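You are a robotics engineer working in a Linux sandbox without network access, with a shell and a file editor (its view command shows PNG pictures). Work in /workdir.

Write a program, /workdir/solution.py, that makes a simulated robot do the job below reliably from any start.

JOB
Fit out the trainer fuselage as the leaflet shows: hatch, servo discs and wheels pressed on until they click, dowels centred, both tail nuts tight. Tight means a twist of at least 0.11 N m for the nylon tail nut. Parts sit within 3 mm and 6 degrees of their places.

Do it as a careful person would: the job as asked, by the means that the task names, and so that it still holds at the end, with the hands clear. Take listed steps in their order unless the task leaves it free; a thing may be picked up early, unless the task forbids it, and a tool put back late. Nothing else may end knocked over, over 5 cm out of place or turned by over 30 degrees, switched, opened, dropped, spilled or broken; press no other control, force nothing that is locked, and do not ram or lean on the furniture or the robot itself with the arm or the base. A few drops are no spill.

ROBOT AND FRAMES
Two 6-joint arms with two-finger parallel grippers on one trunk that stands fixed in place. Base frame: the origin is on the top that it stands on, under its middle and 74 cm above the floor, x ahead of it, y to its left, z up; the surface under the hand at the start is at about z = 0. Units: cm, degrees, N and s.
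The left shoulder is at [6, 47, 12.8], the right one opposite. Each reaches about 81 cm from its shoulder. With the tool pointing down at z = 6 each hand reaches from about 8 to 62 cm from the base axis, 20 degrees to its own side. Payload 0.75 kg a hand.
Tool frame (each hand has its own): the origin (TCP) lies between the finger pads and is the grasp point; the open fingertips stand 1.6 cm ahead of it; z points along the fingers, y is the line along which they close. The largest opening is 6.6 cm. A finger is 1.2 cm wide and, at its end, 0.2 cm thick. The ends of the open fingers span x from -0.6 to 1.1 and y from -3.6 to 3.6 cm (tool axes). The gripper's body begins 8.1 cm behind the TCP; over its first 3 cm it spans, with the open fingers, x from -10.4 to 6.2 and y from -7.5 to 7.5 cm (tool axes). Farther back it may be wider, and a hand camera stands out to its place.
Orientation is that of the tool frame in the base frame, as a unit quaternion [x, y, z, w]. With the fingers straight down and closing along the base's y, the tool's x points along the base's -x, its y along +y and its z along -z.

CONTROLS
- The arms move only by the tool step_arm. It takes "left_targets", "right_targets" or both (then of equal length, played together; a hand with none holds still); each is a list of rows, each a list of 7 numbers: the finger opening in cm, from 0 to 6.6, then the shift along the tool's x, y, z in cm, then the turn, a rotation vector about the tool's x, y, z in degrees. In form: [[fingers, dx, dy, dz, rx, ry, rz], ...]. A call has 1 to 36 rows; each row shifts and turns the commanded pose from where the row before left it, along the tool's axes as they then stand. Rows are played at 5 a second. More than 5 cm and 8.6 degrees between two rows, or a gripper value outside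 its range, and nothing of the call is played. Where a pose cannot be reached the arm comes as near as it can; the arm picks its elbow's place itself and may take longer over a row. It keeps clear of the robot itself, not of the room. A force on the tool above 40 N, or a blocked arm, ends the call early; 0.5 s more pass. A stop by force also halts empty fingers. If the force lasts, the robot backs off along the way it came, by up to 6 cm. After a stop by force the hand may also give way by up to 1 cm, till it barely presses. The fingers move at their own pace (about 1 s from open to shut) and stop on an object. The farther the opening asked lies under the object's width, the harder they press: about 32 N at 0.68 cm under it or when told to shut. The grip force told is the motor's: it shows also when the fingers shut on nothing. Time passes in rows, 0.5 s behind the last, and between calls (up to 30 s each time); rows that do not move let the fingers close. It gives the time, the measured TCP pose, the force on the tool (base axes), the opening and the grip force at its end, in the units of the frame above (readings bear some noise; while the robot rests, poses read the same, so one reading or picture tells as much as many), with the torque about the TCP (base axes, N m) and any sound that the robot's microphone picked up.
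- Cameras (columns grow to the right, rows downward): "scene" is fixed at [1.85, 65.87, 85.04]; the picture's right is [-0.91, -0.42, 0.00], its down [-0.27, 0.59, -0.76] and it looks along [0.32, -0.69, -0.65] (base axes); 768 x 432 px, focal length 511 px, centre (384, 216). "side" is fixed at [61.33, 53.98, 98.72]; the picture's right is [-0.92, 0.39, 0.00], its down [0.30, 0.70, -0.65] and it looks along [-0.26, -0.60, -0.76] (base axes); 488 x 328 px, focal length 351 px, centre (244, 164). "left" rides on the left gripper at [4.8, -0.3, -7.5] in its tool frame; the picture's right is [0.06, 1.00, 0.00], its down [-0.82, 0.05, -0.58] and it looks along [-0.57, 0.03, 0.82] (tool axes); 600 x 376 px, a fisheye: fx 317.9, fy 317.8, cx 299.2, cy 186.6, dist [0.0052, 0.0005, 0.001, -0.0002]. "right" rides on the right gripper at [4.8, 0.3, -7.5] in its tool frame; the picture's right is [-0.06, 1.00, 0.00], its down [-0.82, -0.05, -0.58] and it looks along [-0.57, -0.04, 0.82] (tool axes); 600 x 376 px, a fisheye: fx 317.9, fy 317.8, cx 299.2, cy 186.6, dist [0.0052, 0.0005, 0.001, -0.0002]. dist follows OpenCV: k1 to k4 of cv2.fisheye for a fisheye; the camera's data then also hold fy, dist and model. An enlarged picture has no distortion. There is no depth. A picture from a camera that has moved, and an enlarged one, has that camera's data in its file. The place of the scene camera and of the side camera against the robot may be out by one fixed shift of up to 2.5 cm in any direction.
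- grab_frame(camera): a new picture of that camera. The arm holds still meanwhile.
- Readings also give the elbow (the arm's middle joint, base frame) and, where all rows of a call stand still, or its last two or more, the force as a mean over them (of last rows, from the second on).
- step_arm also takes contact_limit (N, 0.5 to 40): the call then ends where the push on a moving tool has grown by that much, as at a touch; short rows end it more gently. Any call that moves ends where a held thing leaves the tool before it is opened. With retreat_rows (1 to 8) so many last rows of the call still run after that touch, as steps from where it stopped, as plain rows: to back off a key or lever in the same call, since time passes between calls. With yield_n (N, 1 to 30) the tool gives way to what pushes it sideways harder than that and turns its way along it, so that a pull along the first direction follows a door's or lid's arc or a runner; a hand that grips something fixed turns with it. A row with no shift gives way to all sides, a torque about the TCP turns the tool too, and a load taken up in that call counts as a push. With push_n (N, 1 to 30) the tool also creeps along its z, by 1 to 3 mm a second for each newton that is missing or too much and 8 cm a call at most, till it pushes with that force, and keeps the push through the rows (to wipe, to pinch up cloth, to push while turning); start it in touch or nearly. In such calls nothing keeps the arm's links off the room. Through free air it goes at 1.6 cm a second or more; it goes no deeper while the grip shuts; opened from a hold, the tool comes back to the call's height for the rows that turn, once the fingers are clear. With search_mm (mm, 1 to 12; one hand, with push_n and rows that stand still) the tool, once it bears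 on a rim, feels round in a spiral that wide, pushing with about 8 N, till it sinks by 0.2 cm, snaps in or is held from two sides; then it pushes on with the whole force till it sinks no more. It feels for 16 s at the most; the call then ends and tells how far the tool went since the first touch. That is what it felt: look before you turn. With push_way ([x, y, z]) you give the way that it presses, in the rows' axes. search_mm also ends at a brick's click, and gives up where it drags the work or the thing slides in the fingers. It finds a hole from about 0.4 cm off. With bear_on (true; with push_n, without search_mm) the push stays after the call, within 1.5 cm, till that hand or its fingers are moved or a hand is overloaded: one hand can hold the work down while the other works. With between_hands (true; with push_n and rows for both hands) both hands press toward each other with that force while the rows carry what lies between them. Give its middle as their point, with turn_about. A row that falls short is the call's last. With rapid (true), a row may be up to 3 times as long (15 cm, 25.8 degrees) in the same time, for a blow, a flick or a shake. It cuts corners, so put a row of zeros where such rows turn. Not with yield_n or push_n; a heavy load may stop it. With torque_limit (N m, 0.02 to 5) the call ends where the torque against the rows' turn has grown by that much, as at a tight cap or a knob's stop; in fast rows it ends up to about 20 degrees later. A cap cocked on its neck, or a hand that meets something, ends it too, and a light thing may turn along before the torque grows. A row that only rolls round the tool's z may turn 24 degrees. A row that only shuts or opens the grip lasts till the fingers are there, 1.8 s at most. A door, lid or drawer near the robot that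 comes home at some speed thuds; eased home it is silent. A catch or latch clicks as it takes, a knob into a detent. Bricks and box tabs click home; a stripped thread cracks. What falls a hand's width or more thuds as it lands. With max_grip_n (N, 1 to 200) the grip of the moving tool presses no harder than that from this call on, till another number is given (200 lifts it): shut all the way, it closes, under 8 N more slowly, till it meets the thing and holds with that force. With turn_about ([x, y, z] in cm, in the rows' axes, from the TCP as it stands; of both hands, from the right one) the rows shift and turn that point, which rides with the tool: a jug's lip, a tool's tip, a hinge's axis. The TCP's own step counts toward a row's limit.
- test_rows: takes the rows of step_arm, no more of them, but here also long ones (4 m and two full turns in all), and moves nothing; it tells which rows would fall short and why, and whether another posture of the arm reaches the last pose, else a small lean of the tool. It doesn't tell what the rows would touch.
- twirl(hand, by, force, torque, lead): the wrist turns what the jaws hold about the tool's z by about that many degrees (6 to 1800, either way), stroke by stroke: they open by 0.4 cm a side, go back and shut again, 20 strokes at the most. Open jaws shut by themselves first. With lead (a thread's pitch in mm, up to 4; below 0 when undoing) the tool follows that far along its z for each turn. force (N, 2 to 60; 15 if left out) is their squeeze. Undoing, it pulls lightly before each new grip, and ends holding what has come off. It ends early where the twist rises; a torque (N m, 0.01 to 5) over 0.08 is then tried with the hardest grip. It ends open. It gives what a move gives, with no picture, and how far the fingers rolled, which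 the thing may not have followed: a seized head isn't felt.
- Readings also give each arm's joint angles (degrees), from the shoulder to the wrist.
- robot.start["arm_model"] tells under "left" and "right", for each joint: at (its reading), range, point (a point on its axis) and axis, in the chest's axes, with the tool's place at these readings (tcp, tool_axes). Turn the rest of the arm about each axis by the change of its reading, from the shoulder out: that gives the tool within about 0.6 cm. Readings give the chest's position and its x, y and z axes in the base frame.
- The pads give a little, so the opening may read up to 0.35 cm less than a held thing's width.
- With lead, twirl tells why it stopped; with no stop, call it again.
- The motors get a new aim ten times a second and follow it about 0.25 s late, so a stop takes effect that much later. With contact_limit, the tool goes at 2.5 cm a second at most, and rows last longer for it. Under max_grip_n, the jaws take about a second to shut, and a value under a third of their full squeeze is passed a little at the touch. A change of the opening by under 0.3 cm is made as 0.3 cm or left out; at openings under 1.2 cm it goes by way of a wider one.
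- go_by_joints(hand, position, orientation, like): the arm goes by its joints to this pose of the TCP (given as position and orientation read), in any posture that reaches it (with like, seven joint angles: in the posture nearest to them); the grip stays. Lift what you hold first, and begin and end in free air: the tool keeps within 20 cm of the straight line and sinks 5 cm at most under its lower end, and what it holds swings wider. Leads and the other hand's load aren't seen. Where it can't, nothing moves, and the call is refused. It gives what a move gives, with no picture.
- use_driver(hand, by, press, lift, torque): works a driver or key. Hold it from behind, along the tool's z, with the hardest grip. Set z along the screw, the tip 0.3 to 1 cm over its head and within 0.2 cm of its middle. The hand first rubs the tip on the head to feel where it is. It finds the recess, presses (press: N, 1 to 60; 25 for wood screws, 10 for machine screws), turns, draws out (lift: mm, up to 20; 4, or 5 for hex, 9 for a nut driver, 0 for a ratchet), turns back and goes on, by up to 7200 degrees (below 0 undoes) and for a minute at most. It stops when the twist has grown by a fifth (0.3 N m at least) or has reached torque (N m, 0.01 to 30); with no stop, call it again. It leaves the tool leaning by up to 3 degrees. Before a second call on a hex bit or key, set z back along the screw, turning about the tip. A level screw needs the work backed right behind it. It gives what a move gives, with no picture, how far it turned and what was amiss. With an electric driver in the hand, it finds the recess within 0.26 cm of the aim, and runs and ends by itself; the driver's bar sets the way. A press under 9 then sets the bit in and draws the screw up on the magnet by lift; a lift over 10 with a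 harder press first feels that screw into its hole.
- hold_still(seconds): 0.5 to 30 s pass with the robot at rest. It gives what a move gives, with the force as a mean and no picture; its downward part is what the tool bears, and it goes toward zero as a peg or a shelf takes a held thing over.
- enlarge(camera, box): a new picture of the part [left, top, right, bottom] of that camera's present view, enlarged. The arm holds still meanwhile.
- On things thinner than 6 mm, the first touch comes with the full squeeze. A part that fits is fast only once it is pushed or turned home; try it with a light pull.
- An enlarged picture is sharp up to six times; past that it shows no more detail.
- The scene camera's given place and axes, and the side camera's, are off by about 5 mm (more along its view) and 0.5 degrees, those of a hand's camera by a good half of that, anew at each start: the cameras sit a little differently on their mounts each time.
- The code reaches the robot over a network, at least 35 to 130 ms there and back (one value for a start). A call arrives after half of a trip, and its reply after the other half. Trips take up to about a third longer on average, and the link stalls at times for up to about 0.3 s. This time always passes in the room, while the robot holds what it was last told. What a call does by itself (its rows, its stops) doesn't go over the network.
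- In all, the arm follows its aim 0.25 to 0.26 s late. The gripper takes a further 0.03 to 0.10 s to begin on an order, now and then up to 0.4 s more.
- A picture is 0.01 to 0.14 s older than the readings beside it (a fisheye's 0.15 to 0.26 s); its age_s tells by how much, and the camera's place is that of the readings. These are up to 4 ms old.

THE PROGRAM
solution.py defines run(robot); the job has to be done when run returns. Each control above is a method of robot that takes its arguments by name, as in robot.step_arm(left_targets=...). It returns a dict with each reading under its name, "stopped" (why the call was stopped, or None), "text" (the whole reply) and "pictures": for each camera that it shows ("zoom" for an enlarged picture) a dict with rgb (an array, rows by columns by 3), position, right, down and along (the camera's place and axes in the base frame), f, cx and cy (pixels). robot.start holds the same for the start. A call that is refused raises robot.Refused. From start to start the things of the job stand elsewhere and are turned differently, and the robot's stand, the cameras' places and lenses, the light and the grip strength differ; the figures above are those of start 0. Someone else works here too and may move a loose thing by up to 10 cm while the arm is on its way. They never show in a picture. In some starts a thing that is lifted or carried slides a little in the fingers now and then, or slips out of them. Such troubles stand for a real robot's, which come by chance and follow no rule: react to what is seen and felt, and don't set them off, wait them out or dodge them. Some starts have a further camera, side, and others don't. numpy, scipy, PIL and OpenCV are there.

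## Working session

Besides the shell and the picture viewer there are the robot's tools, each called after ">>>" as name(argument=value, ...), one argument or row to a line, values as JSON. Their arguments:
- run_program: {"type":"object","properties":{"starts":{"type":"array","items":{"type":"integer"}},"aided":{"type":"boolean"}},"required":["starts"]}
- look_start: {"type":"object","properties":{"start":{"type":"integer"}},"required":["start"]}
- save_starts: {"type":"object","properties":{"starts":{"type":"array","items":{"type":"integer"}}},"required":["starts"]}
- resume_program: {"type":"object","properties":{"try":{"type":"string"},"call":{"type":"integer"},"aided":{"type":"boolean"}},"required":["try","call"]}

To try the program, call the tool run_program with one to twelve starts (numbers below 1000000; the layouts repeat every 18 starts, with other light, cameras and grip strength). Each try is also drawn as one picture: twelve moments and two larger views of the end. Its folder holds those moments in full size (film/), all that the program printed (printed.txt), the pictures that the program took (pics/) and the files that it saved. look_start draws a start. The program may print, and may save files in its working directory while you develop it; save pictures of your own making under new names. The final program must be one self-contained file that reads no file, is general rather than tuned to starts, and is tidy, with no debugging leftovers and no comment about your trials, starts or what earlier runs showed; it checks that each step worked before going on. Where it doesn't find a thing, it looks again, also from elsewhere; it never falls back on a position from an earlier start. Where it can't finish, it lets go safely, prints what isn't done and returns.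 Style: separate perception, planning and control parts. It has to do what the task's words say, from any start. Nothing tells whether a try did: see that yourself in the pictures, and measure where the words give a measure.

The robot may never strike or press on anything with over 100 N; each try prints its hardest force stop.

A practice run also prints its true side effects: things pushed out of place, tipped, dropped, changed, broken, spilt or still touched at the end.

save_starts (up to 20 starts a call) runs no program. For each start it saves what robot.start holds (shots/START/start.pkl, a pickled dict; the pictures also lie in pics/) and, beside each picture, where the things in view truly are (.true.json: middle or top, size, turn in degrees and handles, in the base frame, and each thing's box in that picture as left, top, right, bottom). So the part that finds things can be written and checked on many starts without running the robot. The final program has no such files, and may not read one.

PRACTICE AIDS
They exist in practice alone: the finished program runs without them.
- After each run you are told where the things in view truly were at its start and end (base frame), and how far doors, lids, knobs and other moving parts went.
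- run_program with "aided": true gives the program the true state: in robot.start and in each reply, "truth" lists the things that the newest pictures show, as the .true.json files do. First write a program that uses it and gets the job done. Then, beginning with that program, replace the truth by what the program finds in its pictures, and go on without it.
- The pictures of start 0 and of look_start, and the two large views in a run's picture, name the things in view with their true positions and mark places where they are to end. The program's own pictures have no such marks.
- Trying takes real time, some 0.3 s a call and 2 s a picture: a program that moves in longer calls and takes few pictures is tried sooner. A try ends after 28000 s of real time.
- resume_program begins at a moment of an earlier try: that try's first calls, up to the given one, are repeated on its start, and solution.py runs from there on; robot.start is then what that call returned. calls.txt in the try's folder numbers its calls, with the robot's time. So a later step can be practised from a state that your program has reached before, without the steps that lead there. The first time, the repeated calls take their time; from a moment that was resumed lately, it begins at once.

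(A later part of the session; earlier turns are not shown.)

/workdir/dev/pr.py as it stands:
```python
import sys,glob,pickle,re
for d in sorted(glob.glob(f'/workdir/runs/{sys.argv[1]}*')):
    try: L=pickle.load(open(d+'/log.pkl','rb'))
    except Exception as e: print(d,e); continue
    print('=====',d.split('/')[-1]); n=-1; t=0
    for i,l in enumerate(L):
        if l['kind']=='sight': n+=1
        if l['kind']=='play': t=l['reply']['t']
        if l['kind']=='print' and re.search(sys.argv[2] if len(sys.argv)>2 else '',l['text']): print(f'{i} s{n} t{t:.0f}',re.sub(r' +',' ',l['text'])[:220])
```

>>> run_program(
  starts=[66,67,68,69,70,71,72,73,74,75,76,77],
)

```text
start 66: the program ran to its end; ended at 1400 s after 785 calls; force stops 0; side effects: none; picture: runs/044_start66/film.png
truly, at the start (base frame, cm): fuel tank middle [34.3, 29.8, 1.9], turned -101.0 degrees; receiver pack middle [25.4, -14.2, 1.4], turned -89.0 degrees; radio receiver middle [33.0, -16.0, 0.9], turned -74.0 degrees; tray servo middle [24.6, -19.6, 2.1], turned -100.0 degrees; tray servo middle [26.1, -25.7, 2.1], turned -68.0 degrees; tray servo middle [35.2, -40.7, 2.1], turned -55.0 degrees; wing dowel middle [30.1, 2.4, 1.9], turned -77.0 degrees; wing dowel middle [30.8, -0.7, 1.9], turned -77.0 degrees; tailplane middle [45.8, -49.9, 2.1], turned -93.0 degrees; tail fin middle [55.1, 26.9, 5.6], turned -91.0 degrees; tank hatch middle [17.1, 4.7, 1.1], turned -92.0 degrees; servo disc middle [34.5, -22.5, 0.5], turned -88.0 degrees; servo disc middle [33.5, -27.1, 0.5], turned -90.0 degrees; servo disc middle [26.6, -31.9, 0.5], turned -77.0 degrees; nylon tail nut middle [24.0, -38.5, 0.6], turned -99.0 degrees; nylon tail nut middle [21.8, -48.3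, 0.6], turned -80.0 degrees
truly, at the end (base frame, cm): fuel tank middle [44.0, 6.4, 10.1], turned -90.0 degrees; receiver pack middle [44.0, -3.5, 11.0], turned -90.0 degrees; radio receiver middle [44.0, -8.5, 11.5], turned -90.0 degrees; tray servo middle [44.0, -13.0, 10.9], turned -90.0 degrees; tray servo middle [44.0, -17.4, 10.9], turned -90.0 degrees; tray servo middle [44.1, -21.8, 10.9], turned -90.0 degrees; wing dowel middle [44.1, -0.9, 12.0], turned -90.0 degrees; wing dowel middle [44.1, -25.1, 12.0], turned -90.0 degrees; tailplane middle [44.0, -42.7, 13.6], turned -90.0 degrees; tail fin middle [43.9, -43.0, 19.5], turned -90.0 degrees; tank hatch middle [44.0, 6.3, 13.7], turned -90.0 degrees; servo disc middle [43.1, -21.8, 13.1], turned -72.0 degrees; servo disc middle [43.0, -17.4, 13.1], turned -91.0 degrees; servo disc middle [43.0, -13.0, 13.1], turned -31.0 degrees; nylon tail nut middle [40.7, -42.8, 14.8], turned -49.0 degrees; nylon tail nut middle [47.3, -42.8, 14.8], turned -65.0 degrees
Trouble with the servo disc 1: it is not where it was.
servo disc 1 NOT SEATED
left tail nut strokes done, seen 0.88 [ 0.09 -0.01  0.13]
right tail nut strokes done, seen 0.94 [ 0.08 -0.02 -0.13]
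Done: all parts are fitted and both tail nuts are tight.
real 2025 cpu 141

start 67: the program ran to its end; ended at 1344 s after 712 calls; force stops 0; side effects: none; picture: runs/044_start67/film.png
truly, at the start (base frame, cm): fuel tank middle [28.9, 31.2, 1.9], turned -95.0 degrees; receiver pack middle [20.7, -8.5, 1.4], turned -95.0 degrees; radio receiver middle [28.3, -7.8, 0.9], turned -73.0 degrees; tray servo middle [22.7, -14.8, 2.1], turned -85.0 degrees; tray servo middle [17.2, -24.2, 2.1], turned -90.0 degrees; tray servo middle [14.2, -17.3, 2.1], turned -93.0 degrees; wing dowel middle [26.7, 5.4, 1.9], turned -110.0 degrees; wing dowel middle [25.6, 2.4, 1.9], turned -110.0 degrees; tailplane middle [41.3, -49.9, 2.1], turned -122.0 degrees; tail fin middle [55.0, 29.5, 5.6], turned -86.0 degrees; tank hatch middle [12.7, 7.8, 1.1], turned -103.0 degrees; servo disc middle [29.9, -16.5, 0.5], turned -80.0 degrees; servo disc middle [26.1, -23.1, 0.5], turned -64.0 degrees; servo disc middle [28.9, -30.7, 0.5], turned -83.0 degrees; nylon tail nut middle [23.8, -36.2, 0.6], turned -73.0 degrees; nylon tail nut middle [15.2, -27.8, 0.6], turned -71.0 degrees
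truly, at the end (base frame, cm): fuel tank middle [39.1, 11.3, 10.1], turned -90.0 degrees; receiver pack middle [39.0, 1.5, 11.0], turned -90.0 degrees; radio receiver middle [39.0, -3.5, 11.5], turned -90.0 degrees; tray servo middle [39.0, -12.4, 10.9], turned -90.0 degrees; tray servo middle [39.0, -16.8, 10.9], turned -90.0 degrees; tray servo middle [39.0, -8.0, 10.9], turned -90.0 degrees; wing dowel middle [38.9, -20.1, 12.0], turned -90.0 degrees; wing dowel middle [39.0, 4.1, 12.0], turned -90.0 degrees; tailplane middle [39.0, -37.5, 13.6], turned -90.0 degrees; tail fin middle [38.9, -38.0, 19.5], turned -89.0 degrees; tank hatch middle [39.0, 11.3, 13.7], turned -90.0 degrees; servo disc middle [38.0, -16.8, 13.1], turned -65.0 degrees; servo disc middle [38.0, -12.4, 13.1], turned -34.0 degrees; servo disc middle [38.0, -8.0, 13.1], turned -83.0 degrees; nylon tail nut middle [35.7, -37.8, 14.8], turned 114.0 degrees; nylon tail nut middle [42.3, -37.8, 14.8], turned -117.0 degrees
left tail nut strokes done, seen 0.84 [ 0.13 -0.06  0.07]
right tail nut strokes done, seen 0.91 [ 0.   -0.02 -0.29]
Done: all parts are fitted and both tail nuts are tight.
real 1803 cpu 154

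start 68: the program ran to its end; ended at 1458 s after 765 calls; force stops 0; side effects: none; picture: runs/044_start68/film.png
truly, at the start (base frame, cm): fuel tank middle [36.5, 34.2, 1.9], turned -117.0 degrees; receiver pack middle [23.9, -8.7, 1.4], turned -74.0 degrees; radio receiver middle [32.0, -7.2, 0.9], turned -115.0 degrees; tray servo middle [22.9, -17.7, 2.1], turned -87.0 degrees; tray servo middle [33.1, -32.2, 2.1], turned -101.0 degrees; tray servo middle [23.2, -24.7, 2.1], turned -50.0 degrees; wing dowel middle [31.7, 3.0, 1.9], turned -77.0 degrees; wing dowel middle [32.4, -0.1, 1.9], turned -77.0 degrees; tailplane middle [45.3, -51.6, 2.1], turned -105.0 degrees; tail fin middle [55.9, 26.0, 5.6], turned -83.0 degrees; tank hatch middle [14.0, 7.6, 1.1], turned -97.0 degrees; servo disc middle [32.9, -15.0, 0.5], turned -74.0 degrees; servo disc middle [32.3, -22.0, 0.5], turned -74.0 degrees; servo disc middle [34.1, -27.3, 0.5], turned -91.0 degrees; nylon tail nut middle [32.7, -41.8, 0.6], turned -62.0 degrees; nylon tail nut middle [18.4, -33.0, 0.6], turned -62.0 degrees
truly, at the end (base frame, cm): fuel tank middle [43.9, 11.4, 10.1], turned -90.0 degrees; receiver pack middle [44.0, 1.5, 11.0], turned -90.0 degrees; radio receiver middle [44.0, -3.4, 11.5], turned -90.0 degrees; tray servo middle [44.0, -8.0, 10.9], turned -90.0 degrees; tray servo middle [44.0, -12.4, 10.9], turned -90.0 degrees; tray servo middle [44.0, -16.8, 10.9], turned -90.0 degrees; wing dowel middle [44.0, 4.1, 12.0], turned -90.0 degrees; wing dowel middle [44.0, -20.1, 12.0], turned -90.0 degrees; tailplane middle [44.0, -37.5, 13.6], turned -90.0 degrees; tail fin middle [43.9, -38.0, 19.5], turned -90.0 degrees; tank hatch middle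 [44.0, 11.3, 13.7], turned -90.0 degrees; servo disc middle [43.0, -16.8, 13.1], turned -56.0 degrees; servo disc middle [43.0, -8.0, 13.1], turned -27.0 degrees; servo disc middle [43.0, -12.4, 13.1], turned -61.0 degrees; nylon tail nut middle [40.7, -37.8, 14.8], turned -127.0 degrees; nylon tail nut middle [47.3, -37.8, 14.8], turned -162.0 degrees
Trouble with the servo disc 3: it is not where it was.
servo disc 3 NOT SEATED
left tail nut strokes done, seen 0.88 [ 0.07 -0.03  0.12]
right tail nut strokes done, seen 0.91 [ 0.02 -0.03 -0.16]
Done: all parts are fitted and both tail nuts are tight.
real 2029 cpu 153

start 69: the program ran to its end; ended at 1492 s after 785 calls; force stops 0; side effects: none; picture: runs/044_start69/film.png
truly, at the start (base frame, cm): fuel tank middle [30.1, 28.6, 1.9], turned -99.0 degrees; receiver pack middle [21.4, -13.8, 1.4], turned -76.0 degrees; radio receiver middle [32.5, -11.8, 0.9], turned -65.0 degrees; tray servo middle [22.1, -18.9, 2.1], turned -85.0 degrees; tray servo middle [19.5, -24.8, 2.1], turned -81.0 degrees; tray servo middle [35.4, -38.1, 2.1], turned -113.0 degrees; wing dowel middle [30.5, 2.4, 1.9], turned -111.0 degrees; wing dowel middle [29.4, -0.5, 1.9], turned -111.0 degrees; tailplane middle [46.6, -52.1, 2.1], turned -60.0 degrees; tail fin middle [61.0, 23.9, 5.6], turned -84.0 degrees; tank hatch middle [24.9, 14.0, 1.1], turned -83.0 degrees; servo disc middle [31.8, -20.7, 0.5], turned -103.0 degrees; servo disc middle [32.6, -27.1, 0.5], turned -97.0 degrees; servo disc middle [25.7, -32.2, 0.5], turned -86.0 degrees; nylon tail nut middle [28.6, -36.5, 0.6], turned -80.0 degrees; nylon tail nut middle [25.4, -42.0, 0.6], turned -93.0 degrees
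truly, at the end (base frame, cm): fuel tank middle [44.1, 6.4, 10.1], turned -90.0 degrees; receiver pack middle [44.0, -3.5, 11.0], turned -90.0 degrees; radio receiver middle [44.0, -8.4, 11.5], turned -90.0 degrees; tray servo middle [44.0, -13.0, 10.9], turned -90.0 degrees; tray servo middle [44.0, -17.4, 10.9], turned -90.0 degrees; tray servo middle [44.0, -21.8, 10.9], turned -90.0 degrees; wing dowel middle [43.9, -25.1, 12.0], turned -90.0 degrees; wing dowel middle [44.0, -0.9, 12.0], turned -90.0 degrees; tailplane middle [44.0, -42.5, 13.6], turned -90.0 degrees; tail fin middle [43.9, -43.0, 19.5], turned -89.0 degrees; tank hatch middle [44.0, 6.3, 13.7], turned -90.0 degrees; servo disc middle [43.0, -13.0, 13.1], turned -102.0 degrees; servo disc middle [43.0, -17.4, 13.1], turned -82.0 degrees; servo disc middle [43.0, -21.8, 13.1], turned 33.0 degrees; nylon tail nut middle [40.7, -42.8, 14.8], turned 59.0 degrees; nylon tail nut middle [47.3, -42.8, 14.8], turned 109.0 degrees
Trouble with the tank: it is not where it was.
tank NOT SEATED
Trouble with the tank: it slipped out of the fingers.
left tail nut strokes done, seen 0.9 [ 0.08 -0.01  0.14]
right tail nut strokes done, seen 0.95 [ 0.07 -0.08 -0.13]
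Done: all parts are fitted and both tail nuts are tight.
real 2087 cpu 168

start 70: the program ran to its end; ended at 1443 s after 768 calls; force stops 0; side effects: none; picture: runs/044_start70/film.png
truly, at the start (base frame, cm): fuel tank middle [30.4, 32.7, 1.9], turned -99.0 degrees; receiver pack middle [16.0, -9.1, 1.4], turned -81.0 degrees; radio receiver middle [27.9, -11.2, 0.9], turned -88.0 degrees; tray servo middle [21.6, -15.5, 2.1], turned -91.0 degrees; tray servo middle [13.1, -18.1, 2.1], turned -72.0 degrees; tray servo middle [17.8, -25.4, 2.1], turned -86.0 degrees; wing dowel middle [21.5, 3.3, 1.9], turned -120.0 degrees; wing dowel middle [19.9, 0.6, 1.9], turned -120.0 degrees; tailplane middle [46.0, -47.1, 2.1], turned -79.0 degrees; tail fin middle [47.7, 30.5, 5.6], turned -69.0 degrees; tank hatch middle [23.6, 16.2, 1.1], turned -86.0 degrees; servo disc middle [28.7, -6.9, 0.5], turned -90.0 degrees; servo disc middle [23.4, -19.8, 0.5], turned -102.0 degrees; servo disc middle [26.9, -27.4, 0.5], turned -103.0 degrees; nylon tail nut middle [28.5, -37.2, 0.6], turned -69.0 degrees; nylon tail nut middle [23.1, -37.3, 0.6], turned -125.0 degrees
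truly, at the end (base frame, cm): fuel tank middle [39.0, 11.2, 10.1], turned -90.0 degrees; receiver pack middle [39.0, 1.5, 11.0], turned -90.0 degrees; radio receiver middle [39.0, -3.5, 11.5], turned -90.0 degrees; tray servo middle [39.0, -12.4, 10.9], turned -90.0 degrees; tray servo middle [39.0, -8.0, 10.9], turned -90.0 degrees; tray servo middle [39.0, -16.8, 10.9], turned -90.0 degrees; wing dowel middle [38.9, 4.1, 12.0], turned -90.0 degrees; wing dowel middle [38.9, -20.1, 12.0], turned 90.0 degrees; tailplane middle [39.0, -37.5, 13.6], turned -90.0 degrees; tail fin middle [38.9, -38.0, 19.5], turned -89.0 degrees; tank hatch middle [39.0, 11.3, 13.7], turned -90.0 degrees; servo disc middle [38.0, -16.8, 13.1], turned 76.0 degrees; servo disc middle [38.0, -8.0, 13.1], turned -25.0 degrees; servo disc middle [38.0, -12.4, 13.1], turned -89.0 degrees; nylon tail nut middle [35.7, -37.8, 14.8], turned 65.0 degrees; nylon tail nut middle [42.3, -37.8, 14.8], turned 114.0 degrees
left tail nut strokes done, seen 0.87 [0.1  0.01 0.16]
right tail nut strokes done, seen 0.94 [ 0.06 -0.03 -0.25]
Done: all parts are fitted and both tail nuts are tight.
real 1986 cpu 158

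start 71: the program ran to its end; ended at 1414 s after 756 calls; force stops 0; side effects: none; picture: runs/044_start71/film.png
truly, at the start (base frame, cm): fuel tank middle [35.6, 25.6, 1.9], turned -85.0 degrees; receiver pack middle [24.8, -15.0, 1.4], turned -83.0 degrees; radio receiver middle [33.8, -9.1, 0.9], turned -91.0 degrees; tray servo middle [23.5, -21.4, 2.1], turned -90.0 degrees; tray servo middle [26.2, -26.1, 2.1], turned -67.0 degrees; tray servo middle [15.4, -23.9, 2.1], turned -75.0 degrees; wing dowel middle [26.5, -0.7, 1.9], turned -96.0 degrees; wing dowel middle [26.1, -3.8, 1.9], turned -96.0 degrees; tailplane middle [46.4, -51.3, 2.1], turned -111.0 degrees; tail fin middle [57.8, 21.6, 5.6], turned -69.0 degrees; tank hatch middle [22.6, 12.3, 1.1], turned -89.0 degrees; servo disc middle [34.8, -19.8, 0.5], turned -92.0 degrees; servo disc middle [34.2, -25.3, 0.5], turned -114.0 degrees; servo disc middle [24.3, -31.1, 0.5], turned -106.0 degrees; nylon tail nut middle [30.2, -46.5, 0.6], turned -70.0 degrees; nylon tail nut middle [24.6, -37.9, 0.6], turned -91.0 degrees
truly, at the end (base frame, cm): fuel tank middle [43.9, 6.3, 10.1], turned -90.0 degrees; receiver pack middle [44.0, -3.5, 11.0], turned -90.0 degrees; radio receiver middle [44.0, -8.5, 11.5], turned -90.0 degrees; tray servo middle [44.0, -13.0, 10.9], turned -90.0 degrees; tray servo middle [44.0, -17.4, 10.9], turned -90.0 degrees; tray servo middle [44.0, -21.8, 10.9], turned -90.0 degrees; wing dowel middle [44.0, -25.1, 12.0], turned -90.0 degrees; wing dowel middle [44.0, -0.9, 12.0], turned -90.0 degrees; tailplane middle [44.0, -42.6, 13.6], turned -89.0 degrees; tail fin middle [43.9, -43.0, 19.5], turned -91.0 degrees; tank hatch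 middle [44.0, 6.3, 13.7], turned -90.0 degrees; servo disc middle [43.0, -21.8, 13.1], turned -79.0 degrees; servo disc middle [43.0, -17.4, 13.1], turned -114.0 degrees; servo disc middle [43.0, -13.0, 13.1], turned -16.0 degrees; nylon tail nut middle [47.3, -42.8, 14.8], turned 113.0 degrees; nylon tail nut middle [40.7, -42.8, 14.8], turned -33.0 degrees
Trouble with the tank: it is not where it was.
tank NOT SEATED
left tail nut strokes done, seen 0.87 [ 0.1  -0.05  0.12]
right tail nut strokes done, seen 0.94 [-0.01  0.   -0.28]
Done: all parts are fitted and both tail nuts are tight.
real 2066 cpu 158

start 72: the program ran to its end; ended at 1756 s after 943 calls; force stops 0; side effects: none; picture: runs/044_start72/film.png
truly, at the start (base frame, cm): fuel tank middle [38.7, 19.0, 1.9], turned -83.0 degrees; receiver pack middle [27.3, -24.6, 1.4], turned -107.0 degrees; radio receiver middle [31.6, -19.0, 0.9], turned -101.0 degrees; tray servo middle [21.3, -30.7, 2.1], turned -113.0 degrees; tray servo middle [24.6, -38.7, 2.1], turned -91.0 degrees; tray servo middle [32.5, -47.5, 2.1], turned -87.0 degrees; wing dowel middle [29.9, -6.2, 1.9], turned -95.0 degrees; wing dowel middle [29.6, -9.4, 1.9], turned -95.0 degrees; tailplane middle [25.3, -65.3, 2.1], turned -100.0 degrees; tail fin middle [61.1, 17.4, 5.6], turned -122.0 degrees; tank hatch middle [30.8, 5.4, 1.1], turned -84.0 degrees; servo disc middle [29.3, -33.5, 0.5], turned -83.0 degrees; servo disc middle [34.6, -33.6, 0.5], turned -89.0 degrees; servo disc middle [30.9, -39.3, 0.5], turned -101.0 degrees; nylon tail nut middle [33.5, -54.9, 0.6], turned -64.0 degrees; nylon tail nut middle [19.2, -47.1, 0.6], turned -58.0 degrees
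truly, at the end (base frame, cm): fuel tank middle [44.0, -3.6, 10.1], turned -90.0 degrees; receiver pack middle [44.0, -13.5, 11.0], turned -90.0 degrees; radio receiver middle [44.0, -18.5, 11.5], turned -90.0 degrees; tray servo middle [44.0, -23.0, 10.9], turned -89.0 degrees; tray servo middle [44.0, -27.4, 10.9], turned -89.0 degrees; tray servo middle [44.0, -31.8, 10.9], turned -90.0 degrees; wing dowel middle [44.1, -35.1, 12.0], turned -90.0 degrees; wing dowel middle [43.9, -10.9, 12.0], turned -90.0 degrees; tailplane middle [44.1, -52.6, 13.6], turned -90.0 degrees; tail fin middle [43.9, -52.9, 19.5], turned -90.0 degrees; tank hatch middle [44.0, -3.8, 13.7], turned -90.0 degrees; servo disc middle [43.0, -27.4, 13.1], turned -39.0 degrees; servo disc middle [43.0, -31.8, 13.1], turned 121.0 degrees; servo disc middle [43.0, -23.0, 13.1], turned 19.0 degrees; nylon tail nut middle [40.7, -52.8, 14.8], turned -167.0 degrees; nylon tail nut middle [47.3, -52.8, 14.8], turned -52.0 degrees
Trouble with the fin: it is not where it was.
fin NOT SEATED
left tail nut strokes done, seen 0.86 [ 0.09 -0.05  0.13]
right tail nut strokes done, seen 0.94 [ 0.02 -0.05 -0.23]
Trouble with the right wheel: it slipped out of the fingers.
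right wheel NOT SEATED
Trouble with the right wheel: it sticks.
right wheel NOT SEATED
Traceback (most recent call last):
  File "solution.py", line 2520, in run
    job.do_step(seat)
    ~~~~~~~~~~~^^^^^^
  File "solution.py", line 2504, in do_step
    thing = self.fit_part(seat)
  File "solution.py", line 2602, in _checked
    return _fit_part(job, seat)
  File "solution.py", line 2487, in fit_part
    raise Trouble("no grip reaches both the part and its place")
<run_path>.Trouble: no grip reaches both the part and its place

Stopped at the right wheel: no grip reaches both the part and its place. Not done: right wheel, left wheel.
real 2473 cpu 264

start 73: the program ran to its end; ended at 1405 s after 767 calls; force stops 0; side effects: none; picture: runs/044_start73/film.png
truly, at the start (base frame, cm): fuel tank middle [25.5, 26.7, 1.9], turned -122.0 degrees; receiver pack middle [18.5, -21.0, 1.4], turned -85.0 degrees; radio receiver middle [25.7, -14.0, 0.9], turned -60.0 degrees; tray servo middle [17.4, -25.6, 2.1], turned -89.0 degrees; tray servo middle [17.3, -31.3, 2.1], turned -109.0 degrees; tray servo middle [32.3, -46.6, 2.1], turned -75.0 degrees; wing dowel middle [26.5, -3.6, 1.9], turned -77.0 degrees; wing dowel middle [27.2, -6.8, 1.9], turned -77.0 degrees; tailplane middle [24.1, -63.4, 2.1], turned -84.0 degrees; tail fin middle [57.0, 17.5, 5.6], turned -86.0 degrees; tank hatch middle [22.3, 12.1, 1.1], turned -99.0 degrees; servo disc middle [23.7, -25.6, 0.5], turned -88.0 degrees; servo disc middle [28.6, -30.9, 0.5], turned -103.0 degrees; servo disc middle [28.3, -36.7, 0.5], turned -122.0 degrees; nylon tail nut middle [20.4, -42.1, 0.6], turned -71.0 degrees; nylon tail nut middle [18.0, -53.1, 0.6], turned -68.0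 degrees
truly, at the end (base frame, cm): fuel tank middle [38.9, 1.4, 10.1], turned -90.0 degrees; receiver pack middle [39.0, -8.4, 11.0], turned -90.0 degrees; radio receiver middle [39.1, -13.5, 11.5], turned -90.0 degrees; tray servo middle [39.0, -18.0, 10.9], turned -90.0 degrees; tray servo middle [39.0, -22.4, 10.9], turned -90.0 degrees; tray servo middle [39.0, -26.8, 10.9], turned -90.0 degrees; wing dowel middle [39.1, -30.1, 12.0], turned -90.0 degrees; wing dowel middle [39.0, -5.9, 12.0], turned -90.0 degrees; tailplane middle [39.1, -47.6, 13.6], turned -90.0 degrees; tail fin middle [39.0, -48.0, 19.5], turned -89.0 degrees; tank hatch middle [39.0, 1.3, 13.7], turned -90.0 degrees; servo disc middle [38.0, -18.0, 13.1], turned 32.0 degrees; servo disc middle [38.0, -22.4, 13.1], turned -75.0 degrees; servo disc middle [38.0, -26.8, 13.1], turned -107.0 degrees; nylon tail nut middle [35.7, -47.8, 14.8], turned -19.0 degrees; nylon tail nut middle [42.3, -47.8, 14.8], turned -33.0 degrees
left tail nut strokes done, seen 0.89 [ 0.08 -0.01  0.18]
Trouble with the right tail nut: out of reach.
right tail nut NOT SEATED
right tail nut strokes done, seen 0.94 [-0.01 -0.05 -0.21]
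Done: all parts are fitted and both tail nuts are tight.
real 1918 cpu 150

start 74: the program ran to its end; ended at 1438 s after 773 calls; force stops 0; side effects: none; picture: runs/044_start74/film.png
truly, at the start (base frame, cm): fuel tank middle [33.4, 33.2, 1.9], turned -94.0 degrees; receiver pack middle [21.8, -8.0, 1.4], turned -72.0 degrees; radio receiver middle [29.2, -11.6, 0.9], turned -88.0 degrees; tray servo middle [21.1, -15.1, 2.1], turned -91.0 degrees; tray servo middle [26.7, -32.4, 2.1], turned -85.0 degrees; tray servo middle [21.8, -19.6, 2.1], turned -68.0 degrees; wing dowel middle [24.8, 5.2, 1.9], turned -111.0 degrees; wing dowel middle [23.6, 2.2, 1.9], turned -111.0 degrees; tailplane middle [33.6, -52.2, 2.1], turned -93.0 degrees; tail fin middle [49.5, 24.4, 5.6], turned -80.0 degrees; tank hatch middle [19.3, 16.2, 1.1], turned -106.0 degrees; servo disc middle [30.0, -16.5, 0.5], turned -72.0 degrees; servo disc middle [29.3, -20.9, 0.5], turned -91.0 degrees; servo disc middle [33.7, -31.0, 0.5], turned -97.0 degrees; nylon tail nut middle [15.6, -21.7, 0.6], turned -109.0 degrees; nylon tail nut middle [12.3, -26.0, 0.6], turned -55.0 degrees
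truly, at the end (base frame, cm): fuel tank middle [39.1, 11.3, 10.1], turned -90.0 degrees; receiver pack middle [39.0, 1.5, 11.0], turned -90.0 degrees; radio receiver middle [39.0, -3.5, 11.5], turned -90.0 degrees; tray servo middle [39.0, -8.0, 10.9], turned -90.0 degrees; tray servo middle [39.0, -16.8, 10.9], turned -90.0 degrees; tray servo middle [39.0, -12.4, 10.9], turned -90.0 degrees; wing dowel middle [39.0, 4.1, 12.0], turned -90.0 degrees; wing dowel middle [38.9, -20.1, 12.0], turned -90.0 degrees; tailplane middle [39.0, -37.7, 13.6], turned -90.0 degrees; tail fin middle [39.1, -38.0, 19.5], turned -90.0 degrees; tank hatch middle [39.0, 11.3, 13.7], turned -90.0 degrees; servo disc middle [38.0, -12.4, 13.1], turned -57.0 degrees; servo disc middle [38.0, -8.0, 13.1], turned -91.0 degrees; servo disc middle [38.0, -16.8, 13.1], turned -82.0 degrees; nylon tail nut middle [35.7, -37.8, 14.8], turned -81.0 degrees; nylon tail nut middle [42.3, -37.8, 14.8], turned -93.0 degrees
left tail nut strokes done, seen 0.87 [ 0.06 -0.04  0.04]
right tail nut strokes done, seen 0.93 [ 0.01 -0.03 -0.1 ]
Trouble with the left wheel: out of reach.
left wheel NOT SEATED
Trouble with the left wheel: it is not where it was.
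left wheel NOT SEATED
Done: all parts are fitted and both tail nuts are tight.
real 2007 cpu 164

start 75: the program ran to its end; ended at 1409 s after 703 calls; force stops 0; side effects: none; picture: runs/044_start75/film.png
truly, at the start (base frame, cm): fuel tank middle [21.5, 33.7, 1.9], turned -82.0 degrees; receiver pack middle [22.3, -8.5, 1.4], turned -89.0 degrees; radio receiver middle [29.1, -11.8, 0.9], turned -85.0 degrees; tray servo middle [15.3, -11.1, 2.1], turned -92.0 degrees; tray servo middle [19.1, -23.2, 2.1], turned -103.0 degrees; tray servo middle [21.7, -18.5, 2.1], turned -90.0 degrees; wing dowel middle [22.6, 2.3, 1.9], turned -86.0 degrees; wing dowel middle [22.9, -0.9, 1.9], turned -86.0 degrees; tailplane middle [46.7, -48.4, 2.1], turned -86.0 degrees; tail fin middle [38.2, 37.1, 5.6], turned -56.0 degrees; tank hatch middle [27.6, 16.2, 1.1], turned -91.0 degrees; servo disc middle [21.9, -13.0, 0.5], turned -96.0 degrees; servo disc middle [28.9, -17.7, 0.5], turned -86.0 degrees; servo disc middle [28.6, -29.7, 0.5], turned -107.0 degrees; nylon tail nut middle [8.7, -23.3, 0.6], turned -93.0 degrees; nylon tail nut middle [14.5, -37.9, 0.6], turned -118.0 degrees
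truly, at the end (base frame, cm): fuel tank middle [39.1, 11.3, 10.1], turned -90.0 degrees; receiver pack middle [39.0, 1.5, 11.0], turned -90.0 degrees; radio receiver middle [39.0, -3.5, 11.5], turned -90.0 degrees; tray servo middle [39.0, -8.0, 10.9], turned -90.0 degrees; tray servo middle [39.0, -16.8, 10.9], turned -90.0 degrees; tray servo middle [39.0, -12.4, 10.9], turned -90.0 degrees; wing dowel middle [39.0, 4.1, 12.0], turned -90.0 degrees; wing dowel middle [39.0, -20.1, 12.0], turned -90.0 degrees; tailplane middle [39.1, -37.6, 13.6], turned -90.0 degrees; tail fin middle [39.0, -38.0, 19.5], turned -89.0 degrees; tank hatch middle [39.0, 11.3, 13.7], turned -90.0 degrees; servo disc middle [38.0, -12.4, 13.1], turned -112.0 degrees; servo disc middle [38.0, -16.8, 13.1], turned 123.0 degrees; servo disc middle [38.0, -8.0, 13.1], turned 89.0 degrees; nylon tail nut middle [35.7, -37.8, 14.8], turned 17.0 degrees; nylon tail nut middle [42.3, -37.8, 14.8], turned 138.0 degrees
Trouble with the receiver: it is not where it was.
receiver NOT SEATED
left tail nut strokes done, seen 0.86 [ 0.11 -0.03  0.11]
Trouble with the right tail nut: the fingers missed it.
right tail nut strokes done, seen 0.91 [ 0.02  0.09 -0.02]
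Done: all parts are fitted and both tail nuts are tight.
real 1894 cpu 138

start 76: the program ran to its end; ended at 1928 s after 1055 calls; force stops 2, the hardest at 40 N; side effects: none; picture: runs/044_start76/film.png
truly, at the start (base frame, cm): fuel tank middle [36.5, 19.7, 1.9], turned -116.0 degrees; receiver pack middle [26.5, -25.9, 1.4], turned -78.0 degrees; radio receiver middle [33.8, -26.2, 0.9], turned -117.0 degrees; tray servo middle [20.4, -30.7, 2.1], turned -92.0 degrees; tray servo middle [24.5, -38.1, 2.1], turned -82.0 degrees; tray servo middle [25.4, -44.4, 2.1], turned -77.0 degrees; wing dowel middle [32.8, -11.0, 1.9], turned -94.0 degrees; wing dowel middle [32.5, -14.2, 1.9], turned -94.0 degrees; tailplane middle [26.7, -62.8, 2.1], turned -97.0 degrees; tail fin middle [61.1, 8.6, 5.6], turned -111.0 degrees; tank hatch middle [19.9, -6.6, 1.1], turned -95.0 degrees; servo disc middle [34.3, -32.0, 0.5], turned -74.0 degrees; servo disc middle [28.3, -30.8, 0.5], turned -93.0 degrees; servo disc middle [34.3, -42.5, 0.5], turned -113.0 degrees; nylon tail nut middle [33.9, -51.9, 0.6], turned -122.0 degrees; nylon tail nut middle [25.7, -54.9, 0.6], turned -96.0 degrees
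truly, at the end (base frame, cm): fuel tank middle [44.0, -3.6, 10.1], turned -90.0 degrees; receiver pack middle [44.0, -13.4, 11.0], turned -90.0 degrees; radio receiver middle [44.0, -18.5, 11.5], turned -90.0 degrees; tray servo middle [44.0, -23.0, 10.9], turned -90.0 degrees; tray servo middle [44.0, -27.3, 10.9], turned -90.0 degrees; tray servo middle [44.0, -31.8, 10.9], turned -90.0 degrees; wing dowel middle [44.0, -10.9, 12.0], turned -90.0 degrees; wing dowel middle [44.0, -35.1, 12.0], turned -90.0 degrees; tailplane middle [44.0, -52.6, 13.6], turned -90.0 degrees; tail fin middle [43.9, -53.0, 19.5], turned -89.0 degrees; tank hatch middle [44.0, -3.7, 13.7], turned -90.0 degrees; servo disc middle [43.0, -27.3, 13.1], turned -44.0 degrees; servo disc middle [43.0, -23.0, 13.1], turned -63.0 degrees; servo disc middle [43.0, -31.8, 13.1], turned 22.0 degrees; nylon tail nut middle [47.3, -52.8, 14.8], turned 21.0 degrees; nylon tail nut middle [40.7, -52.8, 14.8], turned 104.0 degrees
Trouble with the tailplane: it slipped out of the fingers.
tailplane NOT SEATED
left tail nut strokes done, seen 0.87 [ 0.1  -0.04  0.09]
right tail nut strokes done, seen 0.94 [ 0.02 -0.14 -0.1 ]
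Trouble with the right wheel: it sticks.
right wheel NOT SEATED
Trouble with the right wheel: it does not go in.
right wheel NOT SEATED
Traceback (most recent call last):
  File "solution.py", line 2520, in run
    job.do_step(seat)
    ~~~~~~~~~~~^^^^^^
  File "solution.py", line 2504, in do_step
    thing = self.fit_part(seat)
  File "solution.py", line 2602, in _checked
    return _fit_part(job, seat)
  File "solution.py", line 2487, in fit_part
    raise Trouble("no grip reaches both the part and its place")
<run_path>.Trouble: no grip reaches both the part and its place

Stopped at the right wheel: no grip reaches both the part and its place. Not done: right wheel, left wheel.
real 2602 cpu 294

start 77: the program ran to its end; ended at 1440 s after 790 calls; force stops 0; side effects: none; picture: runs/044_start77/film.png
truly, at the start (base frame, cm): fuel tank middle [33.4, 28.2, 1.9], turned -104.0 degrees; receiver pack middle [23.6, -14.4, 1.4], turned -74.0 degrees; radio receiver middle [32.0, -6.6, 0.9], turned -90.0 degrees; tray servo middle [26.2, -22.4, 2.1], turned -62.0 degrees; tray servo middle [25.2, -28.9, 2.1], turned -89.0 degrees; tray servo middle [34.9, -39.5, 2.1], turned -116.0 degrees; wing dowel middle [32.4, 0.5, 1.9], turned -90.0 degrees; wing dowel middle [32.5, -2.7, 1.9], turned -90.0 degrees; tailplane middle [28.6, -52.2, 2.1], turned -88.0 degrees; tail fin middle [57.8, 25.6, 5.6], turned -93.0 degrees; tank hatch middle [31.0, 12.9, 1.1], turned -103.0 degrees; servo disc middle [32.7, -19.7, 0.5], turned -78.0 degrees; servo disc middle [34.8, -24.4, 0.5], turned -100.0 degrees; servo disc middle [33.1, -34.3, 0.5], turned -89.0 degrees; nylon tail nut middle [18.8, -34.2, 0.6], turned -85.0 degrees; nylon tail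 nut middle [22.9, -37.5, 0.6], turned -80.0 degrees
truly, at the end (base frame, cm): fuel tank middle [44.0, 6.3, 10.1], turned -90.0 degrees; receiver pack middle [44.0, -3.4, 11.0], turned -90.0 degrees; radio receiver middle [44.0, -8.5, 11.5], turned -90.0 degrees; tray servo middle [44.0, -17.4, 10.9], turned -90.0 degrees; tray servo middle [44.0, -13.0, 10.9], turned -90.0 degrees; tray servo middle [44.0, -21.7, 10.9], turned -90.0 degrees; wing dowel middle [44.1, -25.1, 12.0], turned -90.0 degrees; wing dowel middle [44.0, -0.9, 12.0], turned -90.0 degrees; tailplane middle [44.0, -42.6, 13.6], turned -90.0 degrees; tail fin middle [44.0, -43.0, 19.5], turned -88.0 degrees; tank hatch middle [44.0, 6.3, 13.7], turned -90.0 degrees; servo disc middle [43.0, -13.0, 13.1], turned 132.0 degrees; servo disc middle [43.0, -21.8, 13.1], turned -86.0 degrees; servo disc middle [43.0, -17.4, 13.1], turned -138.0 degrees; nylon tail nut middle [47.3, -42.8, 14.8], turned -123.0 degrees; nylon tail nut middle [40.7, -42.8, 14.8], turned 19.0 degrees
Trouble with the servo disc 1: it is not where it was.
servo disc 1 NOT SEATED
left tail nut strokes done, seen 0.86 [ 0.1  -0.04  0.1 ]
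right tail nut strokes done, seen 0.9 [ 0.04 -0.02 -0.33]
Done: all parts are fitted and both tail nuts are tight.
real 1997 cpu 138
```

```bash
cd /workdir; for s in 72 76; do python dev/pr.py 044_start$s '' | awk '/right tail nut strokes done/{f=1} f' | grep -v "held" | cut -c1-170 | head -75; done
```

```text
1351 s134 t1269 right tail nut strokes done, seen 0.94 [ 0.02 -0.05 -0.23]
1368 s135 t1285 wheel grip miss [0.3 0.13 0.32] width -0.08 tilt 26.45 right 32.8
1373 s136 t1287 course 5.2 [0.15 0.15 0.16 0.17 0.17 0.25 0.38]
1380 s137 t1305 down [ 0.14 -0.03 -0.03] [-10.9, -9.3, -0.8]
1406 s140 t1305 right wheel try 0 miss [-0.43 -0.08 -0.14]
1410 s140 t1320 wiggled [-0.57 -0.02 0.56]
1436 s143 t1320 right wheel try 1 miss [-0.33 -0.08 -0.94]
1440 s143 t1336 wiggled [-0.43 0.1 -0.4 ]
1466 s146 t1336 right wheel try 2 miss [-0.33 -0.05 -0.34]
1470 s146 t1352 wiggled [-0.39 0.15 0.6 ]
1479 s147 t1352 course 5.2 [0.24 0.18 0.17 0.17 0.18 0.26 0.35]
1490 s148 t1352 right wheel try 3 miss [-0.01 0.25 0.13]
1498 s149 t1372 wiggled [-0.03 0.73 0.54]
1506 s150 t1376 Trouble with the right wheel: it slipped out of the fingers.
1507 s150 t1376 TROUBLE at [-8.1 -9.86 5.68] from [12.53 25.58 2.99]
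1543 s159 t1441 right wheel NOT SEATED
1589 s169 t1511 wheel grip miss [0.1 0.02 0.1 ] width -0.21 tilt 37.0 right 33.2
1594 s170 t1512 course 5.2 [0.12 0.08 0.15 0.17 0.14 0.14 0.39]
1601 s171 t1532 down [ 0.13 0.09 -0.16] [-11.3, -10.2, -0.1]
1629 s174 t1532 right wheel try 0 miss [-0.3 -0.15 0.3 ]
1633 s174 t1547 wiggled [-0.05 -0.16 0.95]
1643 s175 t1547 right wheel try 1 miss [-0.01 -0.09 0.11]
1647 s175 t1556 wiggled [0.02 0.31 0.23]
1660 s177 t1556 course 5.2 [0.1 0.15 0.16 0.16 0.15 0.21 0.35]
1679 s179 t1556 right wheel try 2 miss [-0.01 -0.09 -0.1 ]
1683 s179 t1585 wiggled [0.08 0.39 0.05]
1691 s180 t1592 stuck 1.79 0.29 1.07
1694 s180 t1596 stuck 1.07 -0.05 0.86
1697 s180 t1601 stuck 0.86 -0.05 0.77
1698 s180 t1601 right wheel short 0.77 
1699 s180 t1601 Trouble with the right wheel: it sticks.
1700 s180 t1601 TROUBLE at [20.6 29.02 2.96] from [20.6 29.02 2.96]
1701 s180 t1601 course 5.2 [0.04 0.15 0.16 0.16 0.15 0.24 0.35]
1737 s189 t1699 right wheel NOT SEATED
1768 s198 t1748 Traceback (most recent call last):
 File "solution.py", line 2520, in run
 job.do_step(seat)
 ~~~~~~~~~~~^^^^^^
 File "solution.py", line 2504, in do_step
 thing = self.fit_part(seat)
 File "solution.py", line 2602, in _
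1769 s198 t1748 Stopped at the right wheel: no grip reaches both the part and its place. Not done: right wheel, left wheel.
1771 s198 t1756 real 2473 cpu 264
1377 s135 t1323 right tail nut strokes done, seen 0.94 [ 0.02 -0.14 -0.1 ]
1394 s136 t1340 wheel grip miss [0.12 0.21 0.04] width -0.08 tilt 31.43 right 32.9
1399 s137 t1342 course 5.2 [0.12 0.22 0.25 0.22 0.21 0.23 0.4 ]
1406 s138 t1360 down [ 0.16 -0.15 0.26] [-6.7, -5.6, 0.0]
1432 s141 t1360 right wheel try 0 miss [-0.29 -0.14 0.71]
1436 s141 t1376 wiggled [-0.27 0.02 0.48]
1445 s142 t1376 course 5.2 [0.24 0.24 0.23 0.23 0.24 0.33 0.4 ]
1466 s144 t1376 right wheel try 1 miss [-0.39 -0.08 -0.02]
1470 s144 t1397 wiggled [-0.05 0.12 0.85]
1478 s145 t1397 course 5.2 [0.23 0.25 0.22 0.23 0.23 0.34 0.4 ]
1497 s147 t1397 right wheel try 2 miss [ 0.02 -0.06 0.61]
1501 s147 t1421 wiggled [-0.15 0.26 1.15]
1527 s150 t1421 right wheel try 3 miss [ 0.13 0.02 -0.18]
1531 s150 t1438 wiggled [ 0.17 0.59 -0.02]
1539 s151 t1444 stuck 1.59 0.09 0.97
1542 s151 t1449 stuck 0.97 -0.05 0.86
1545 s151 t1453 stuck 0.86 -0.05 0.77
1546 s151 t1453 right wheel short 0.77 
1547 s151 t1453 Trouble with the right wheel: it sticks.
1548 s151 t1453 TROUBLE at [15.96 25.59 3.1 ] from [15.96 25.59 3.1 ]
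1549 s151 t1453 course 5.2 [0.24 0.23 0.23 0.23 0.24 0.26 0.4 ]
1594 s161 t1545 right wheel NOT SEATED
1623 s166 t1589 wheel grip miss [ 0.14 -0.05 -0.1 ] width -0.08 tilt 10.8 left 32.7
1628 s167 t1590 course 5.2 [-0.18 -0.2 -0.22 -0.09 0.04 0.09 0.22]
1635 s168 t1630 down [ 0.29 -0.2 -0.19] [-10.3, 9.1, 0.9]
1661 s171 t1630 right wheel try 0 miss [ 0.59 -0.02 -0.42]
1665 s171 t1645 wiggled [ 0.64 -0.04 -0.68]
1691 s174 t1645 right wheel try 1 miss [ 0.36 -0.04 -0.63]
1695 s174 t1661 wiggled [ 0.32 -0.06 -0.27]
1721 s177 t1661 right wheel try 2 miss [ 0.37 -0.05 -0.6 ]
1725 s177 t1677 wiggled [ 0.38 -0.03 -0.31]
1751 s180 t1677 right wheel try 3 miss [ 0.48 -0.04 -0.71]
1755 s180 t1692 wiggled [ 0.45 -0.02 -0.65]
1781 s183 t1692 right wheel try 4 miss [ 0.55 -0.06 -0.45]
1785 s183 t1708 wiggled [ 0.5 -0.05 -0.6 ]
1811 s186 t1708 right wheel try 5 miss [ 0.28 -0.05 -0.6 ]
1815 s186 t1724 wiggled [ 0.38 -0.03 -0.61]
1841 s189 t1724 right wheel try 6 miss [ 0.38 -0.02 -0.68]
1845 s189 t1740 wiggled [ 0.5 -0.03 -0.59]
1871 s192 t1740 right wheel try 7 miss [ 0.41 -0.01 -0.66]
1875 s192 t1755 wiggled [ 0.52 -0.03 -0.57]
1876 s192 t1755 Trouble with the right wheel: it does not go in.
1877 s192 t1755 TROUBLE at [23.06 22.03 3.11] from [23.06 22.03 3.11]
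1878 s192 t1755 course 5.2 [-0.11 -0.11 -0.17 -0.08 0.01 -0.08 0.19]
1897 s194 t1800 spot try 0 miss [ 0.03 -0.2 0.22]
1898 s194 t1800 spot short 0.22 
1932 s203 t1867 right wheel NOT SEATED
1963 s212 t1918 Traceback (most recent call last):
 File "solution.py", line 2520, in run
 job.do_step(seat)
 ~~~~~~~~~~~^^^^^^
 File "solution.py", line 2504, in do_step
 thing = self.fit_part(seat)
 File "solution.py", line 2602, in _
1964 s212 t1918 Stopped at the right wheel: no grip reaches both the part and its place. Not done: right wheel, left wheel.
1966 s212 t1928 real 2602 cpu 294
```

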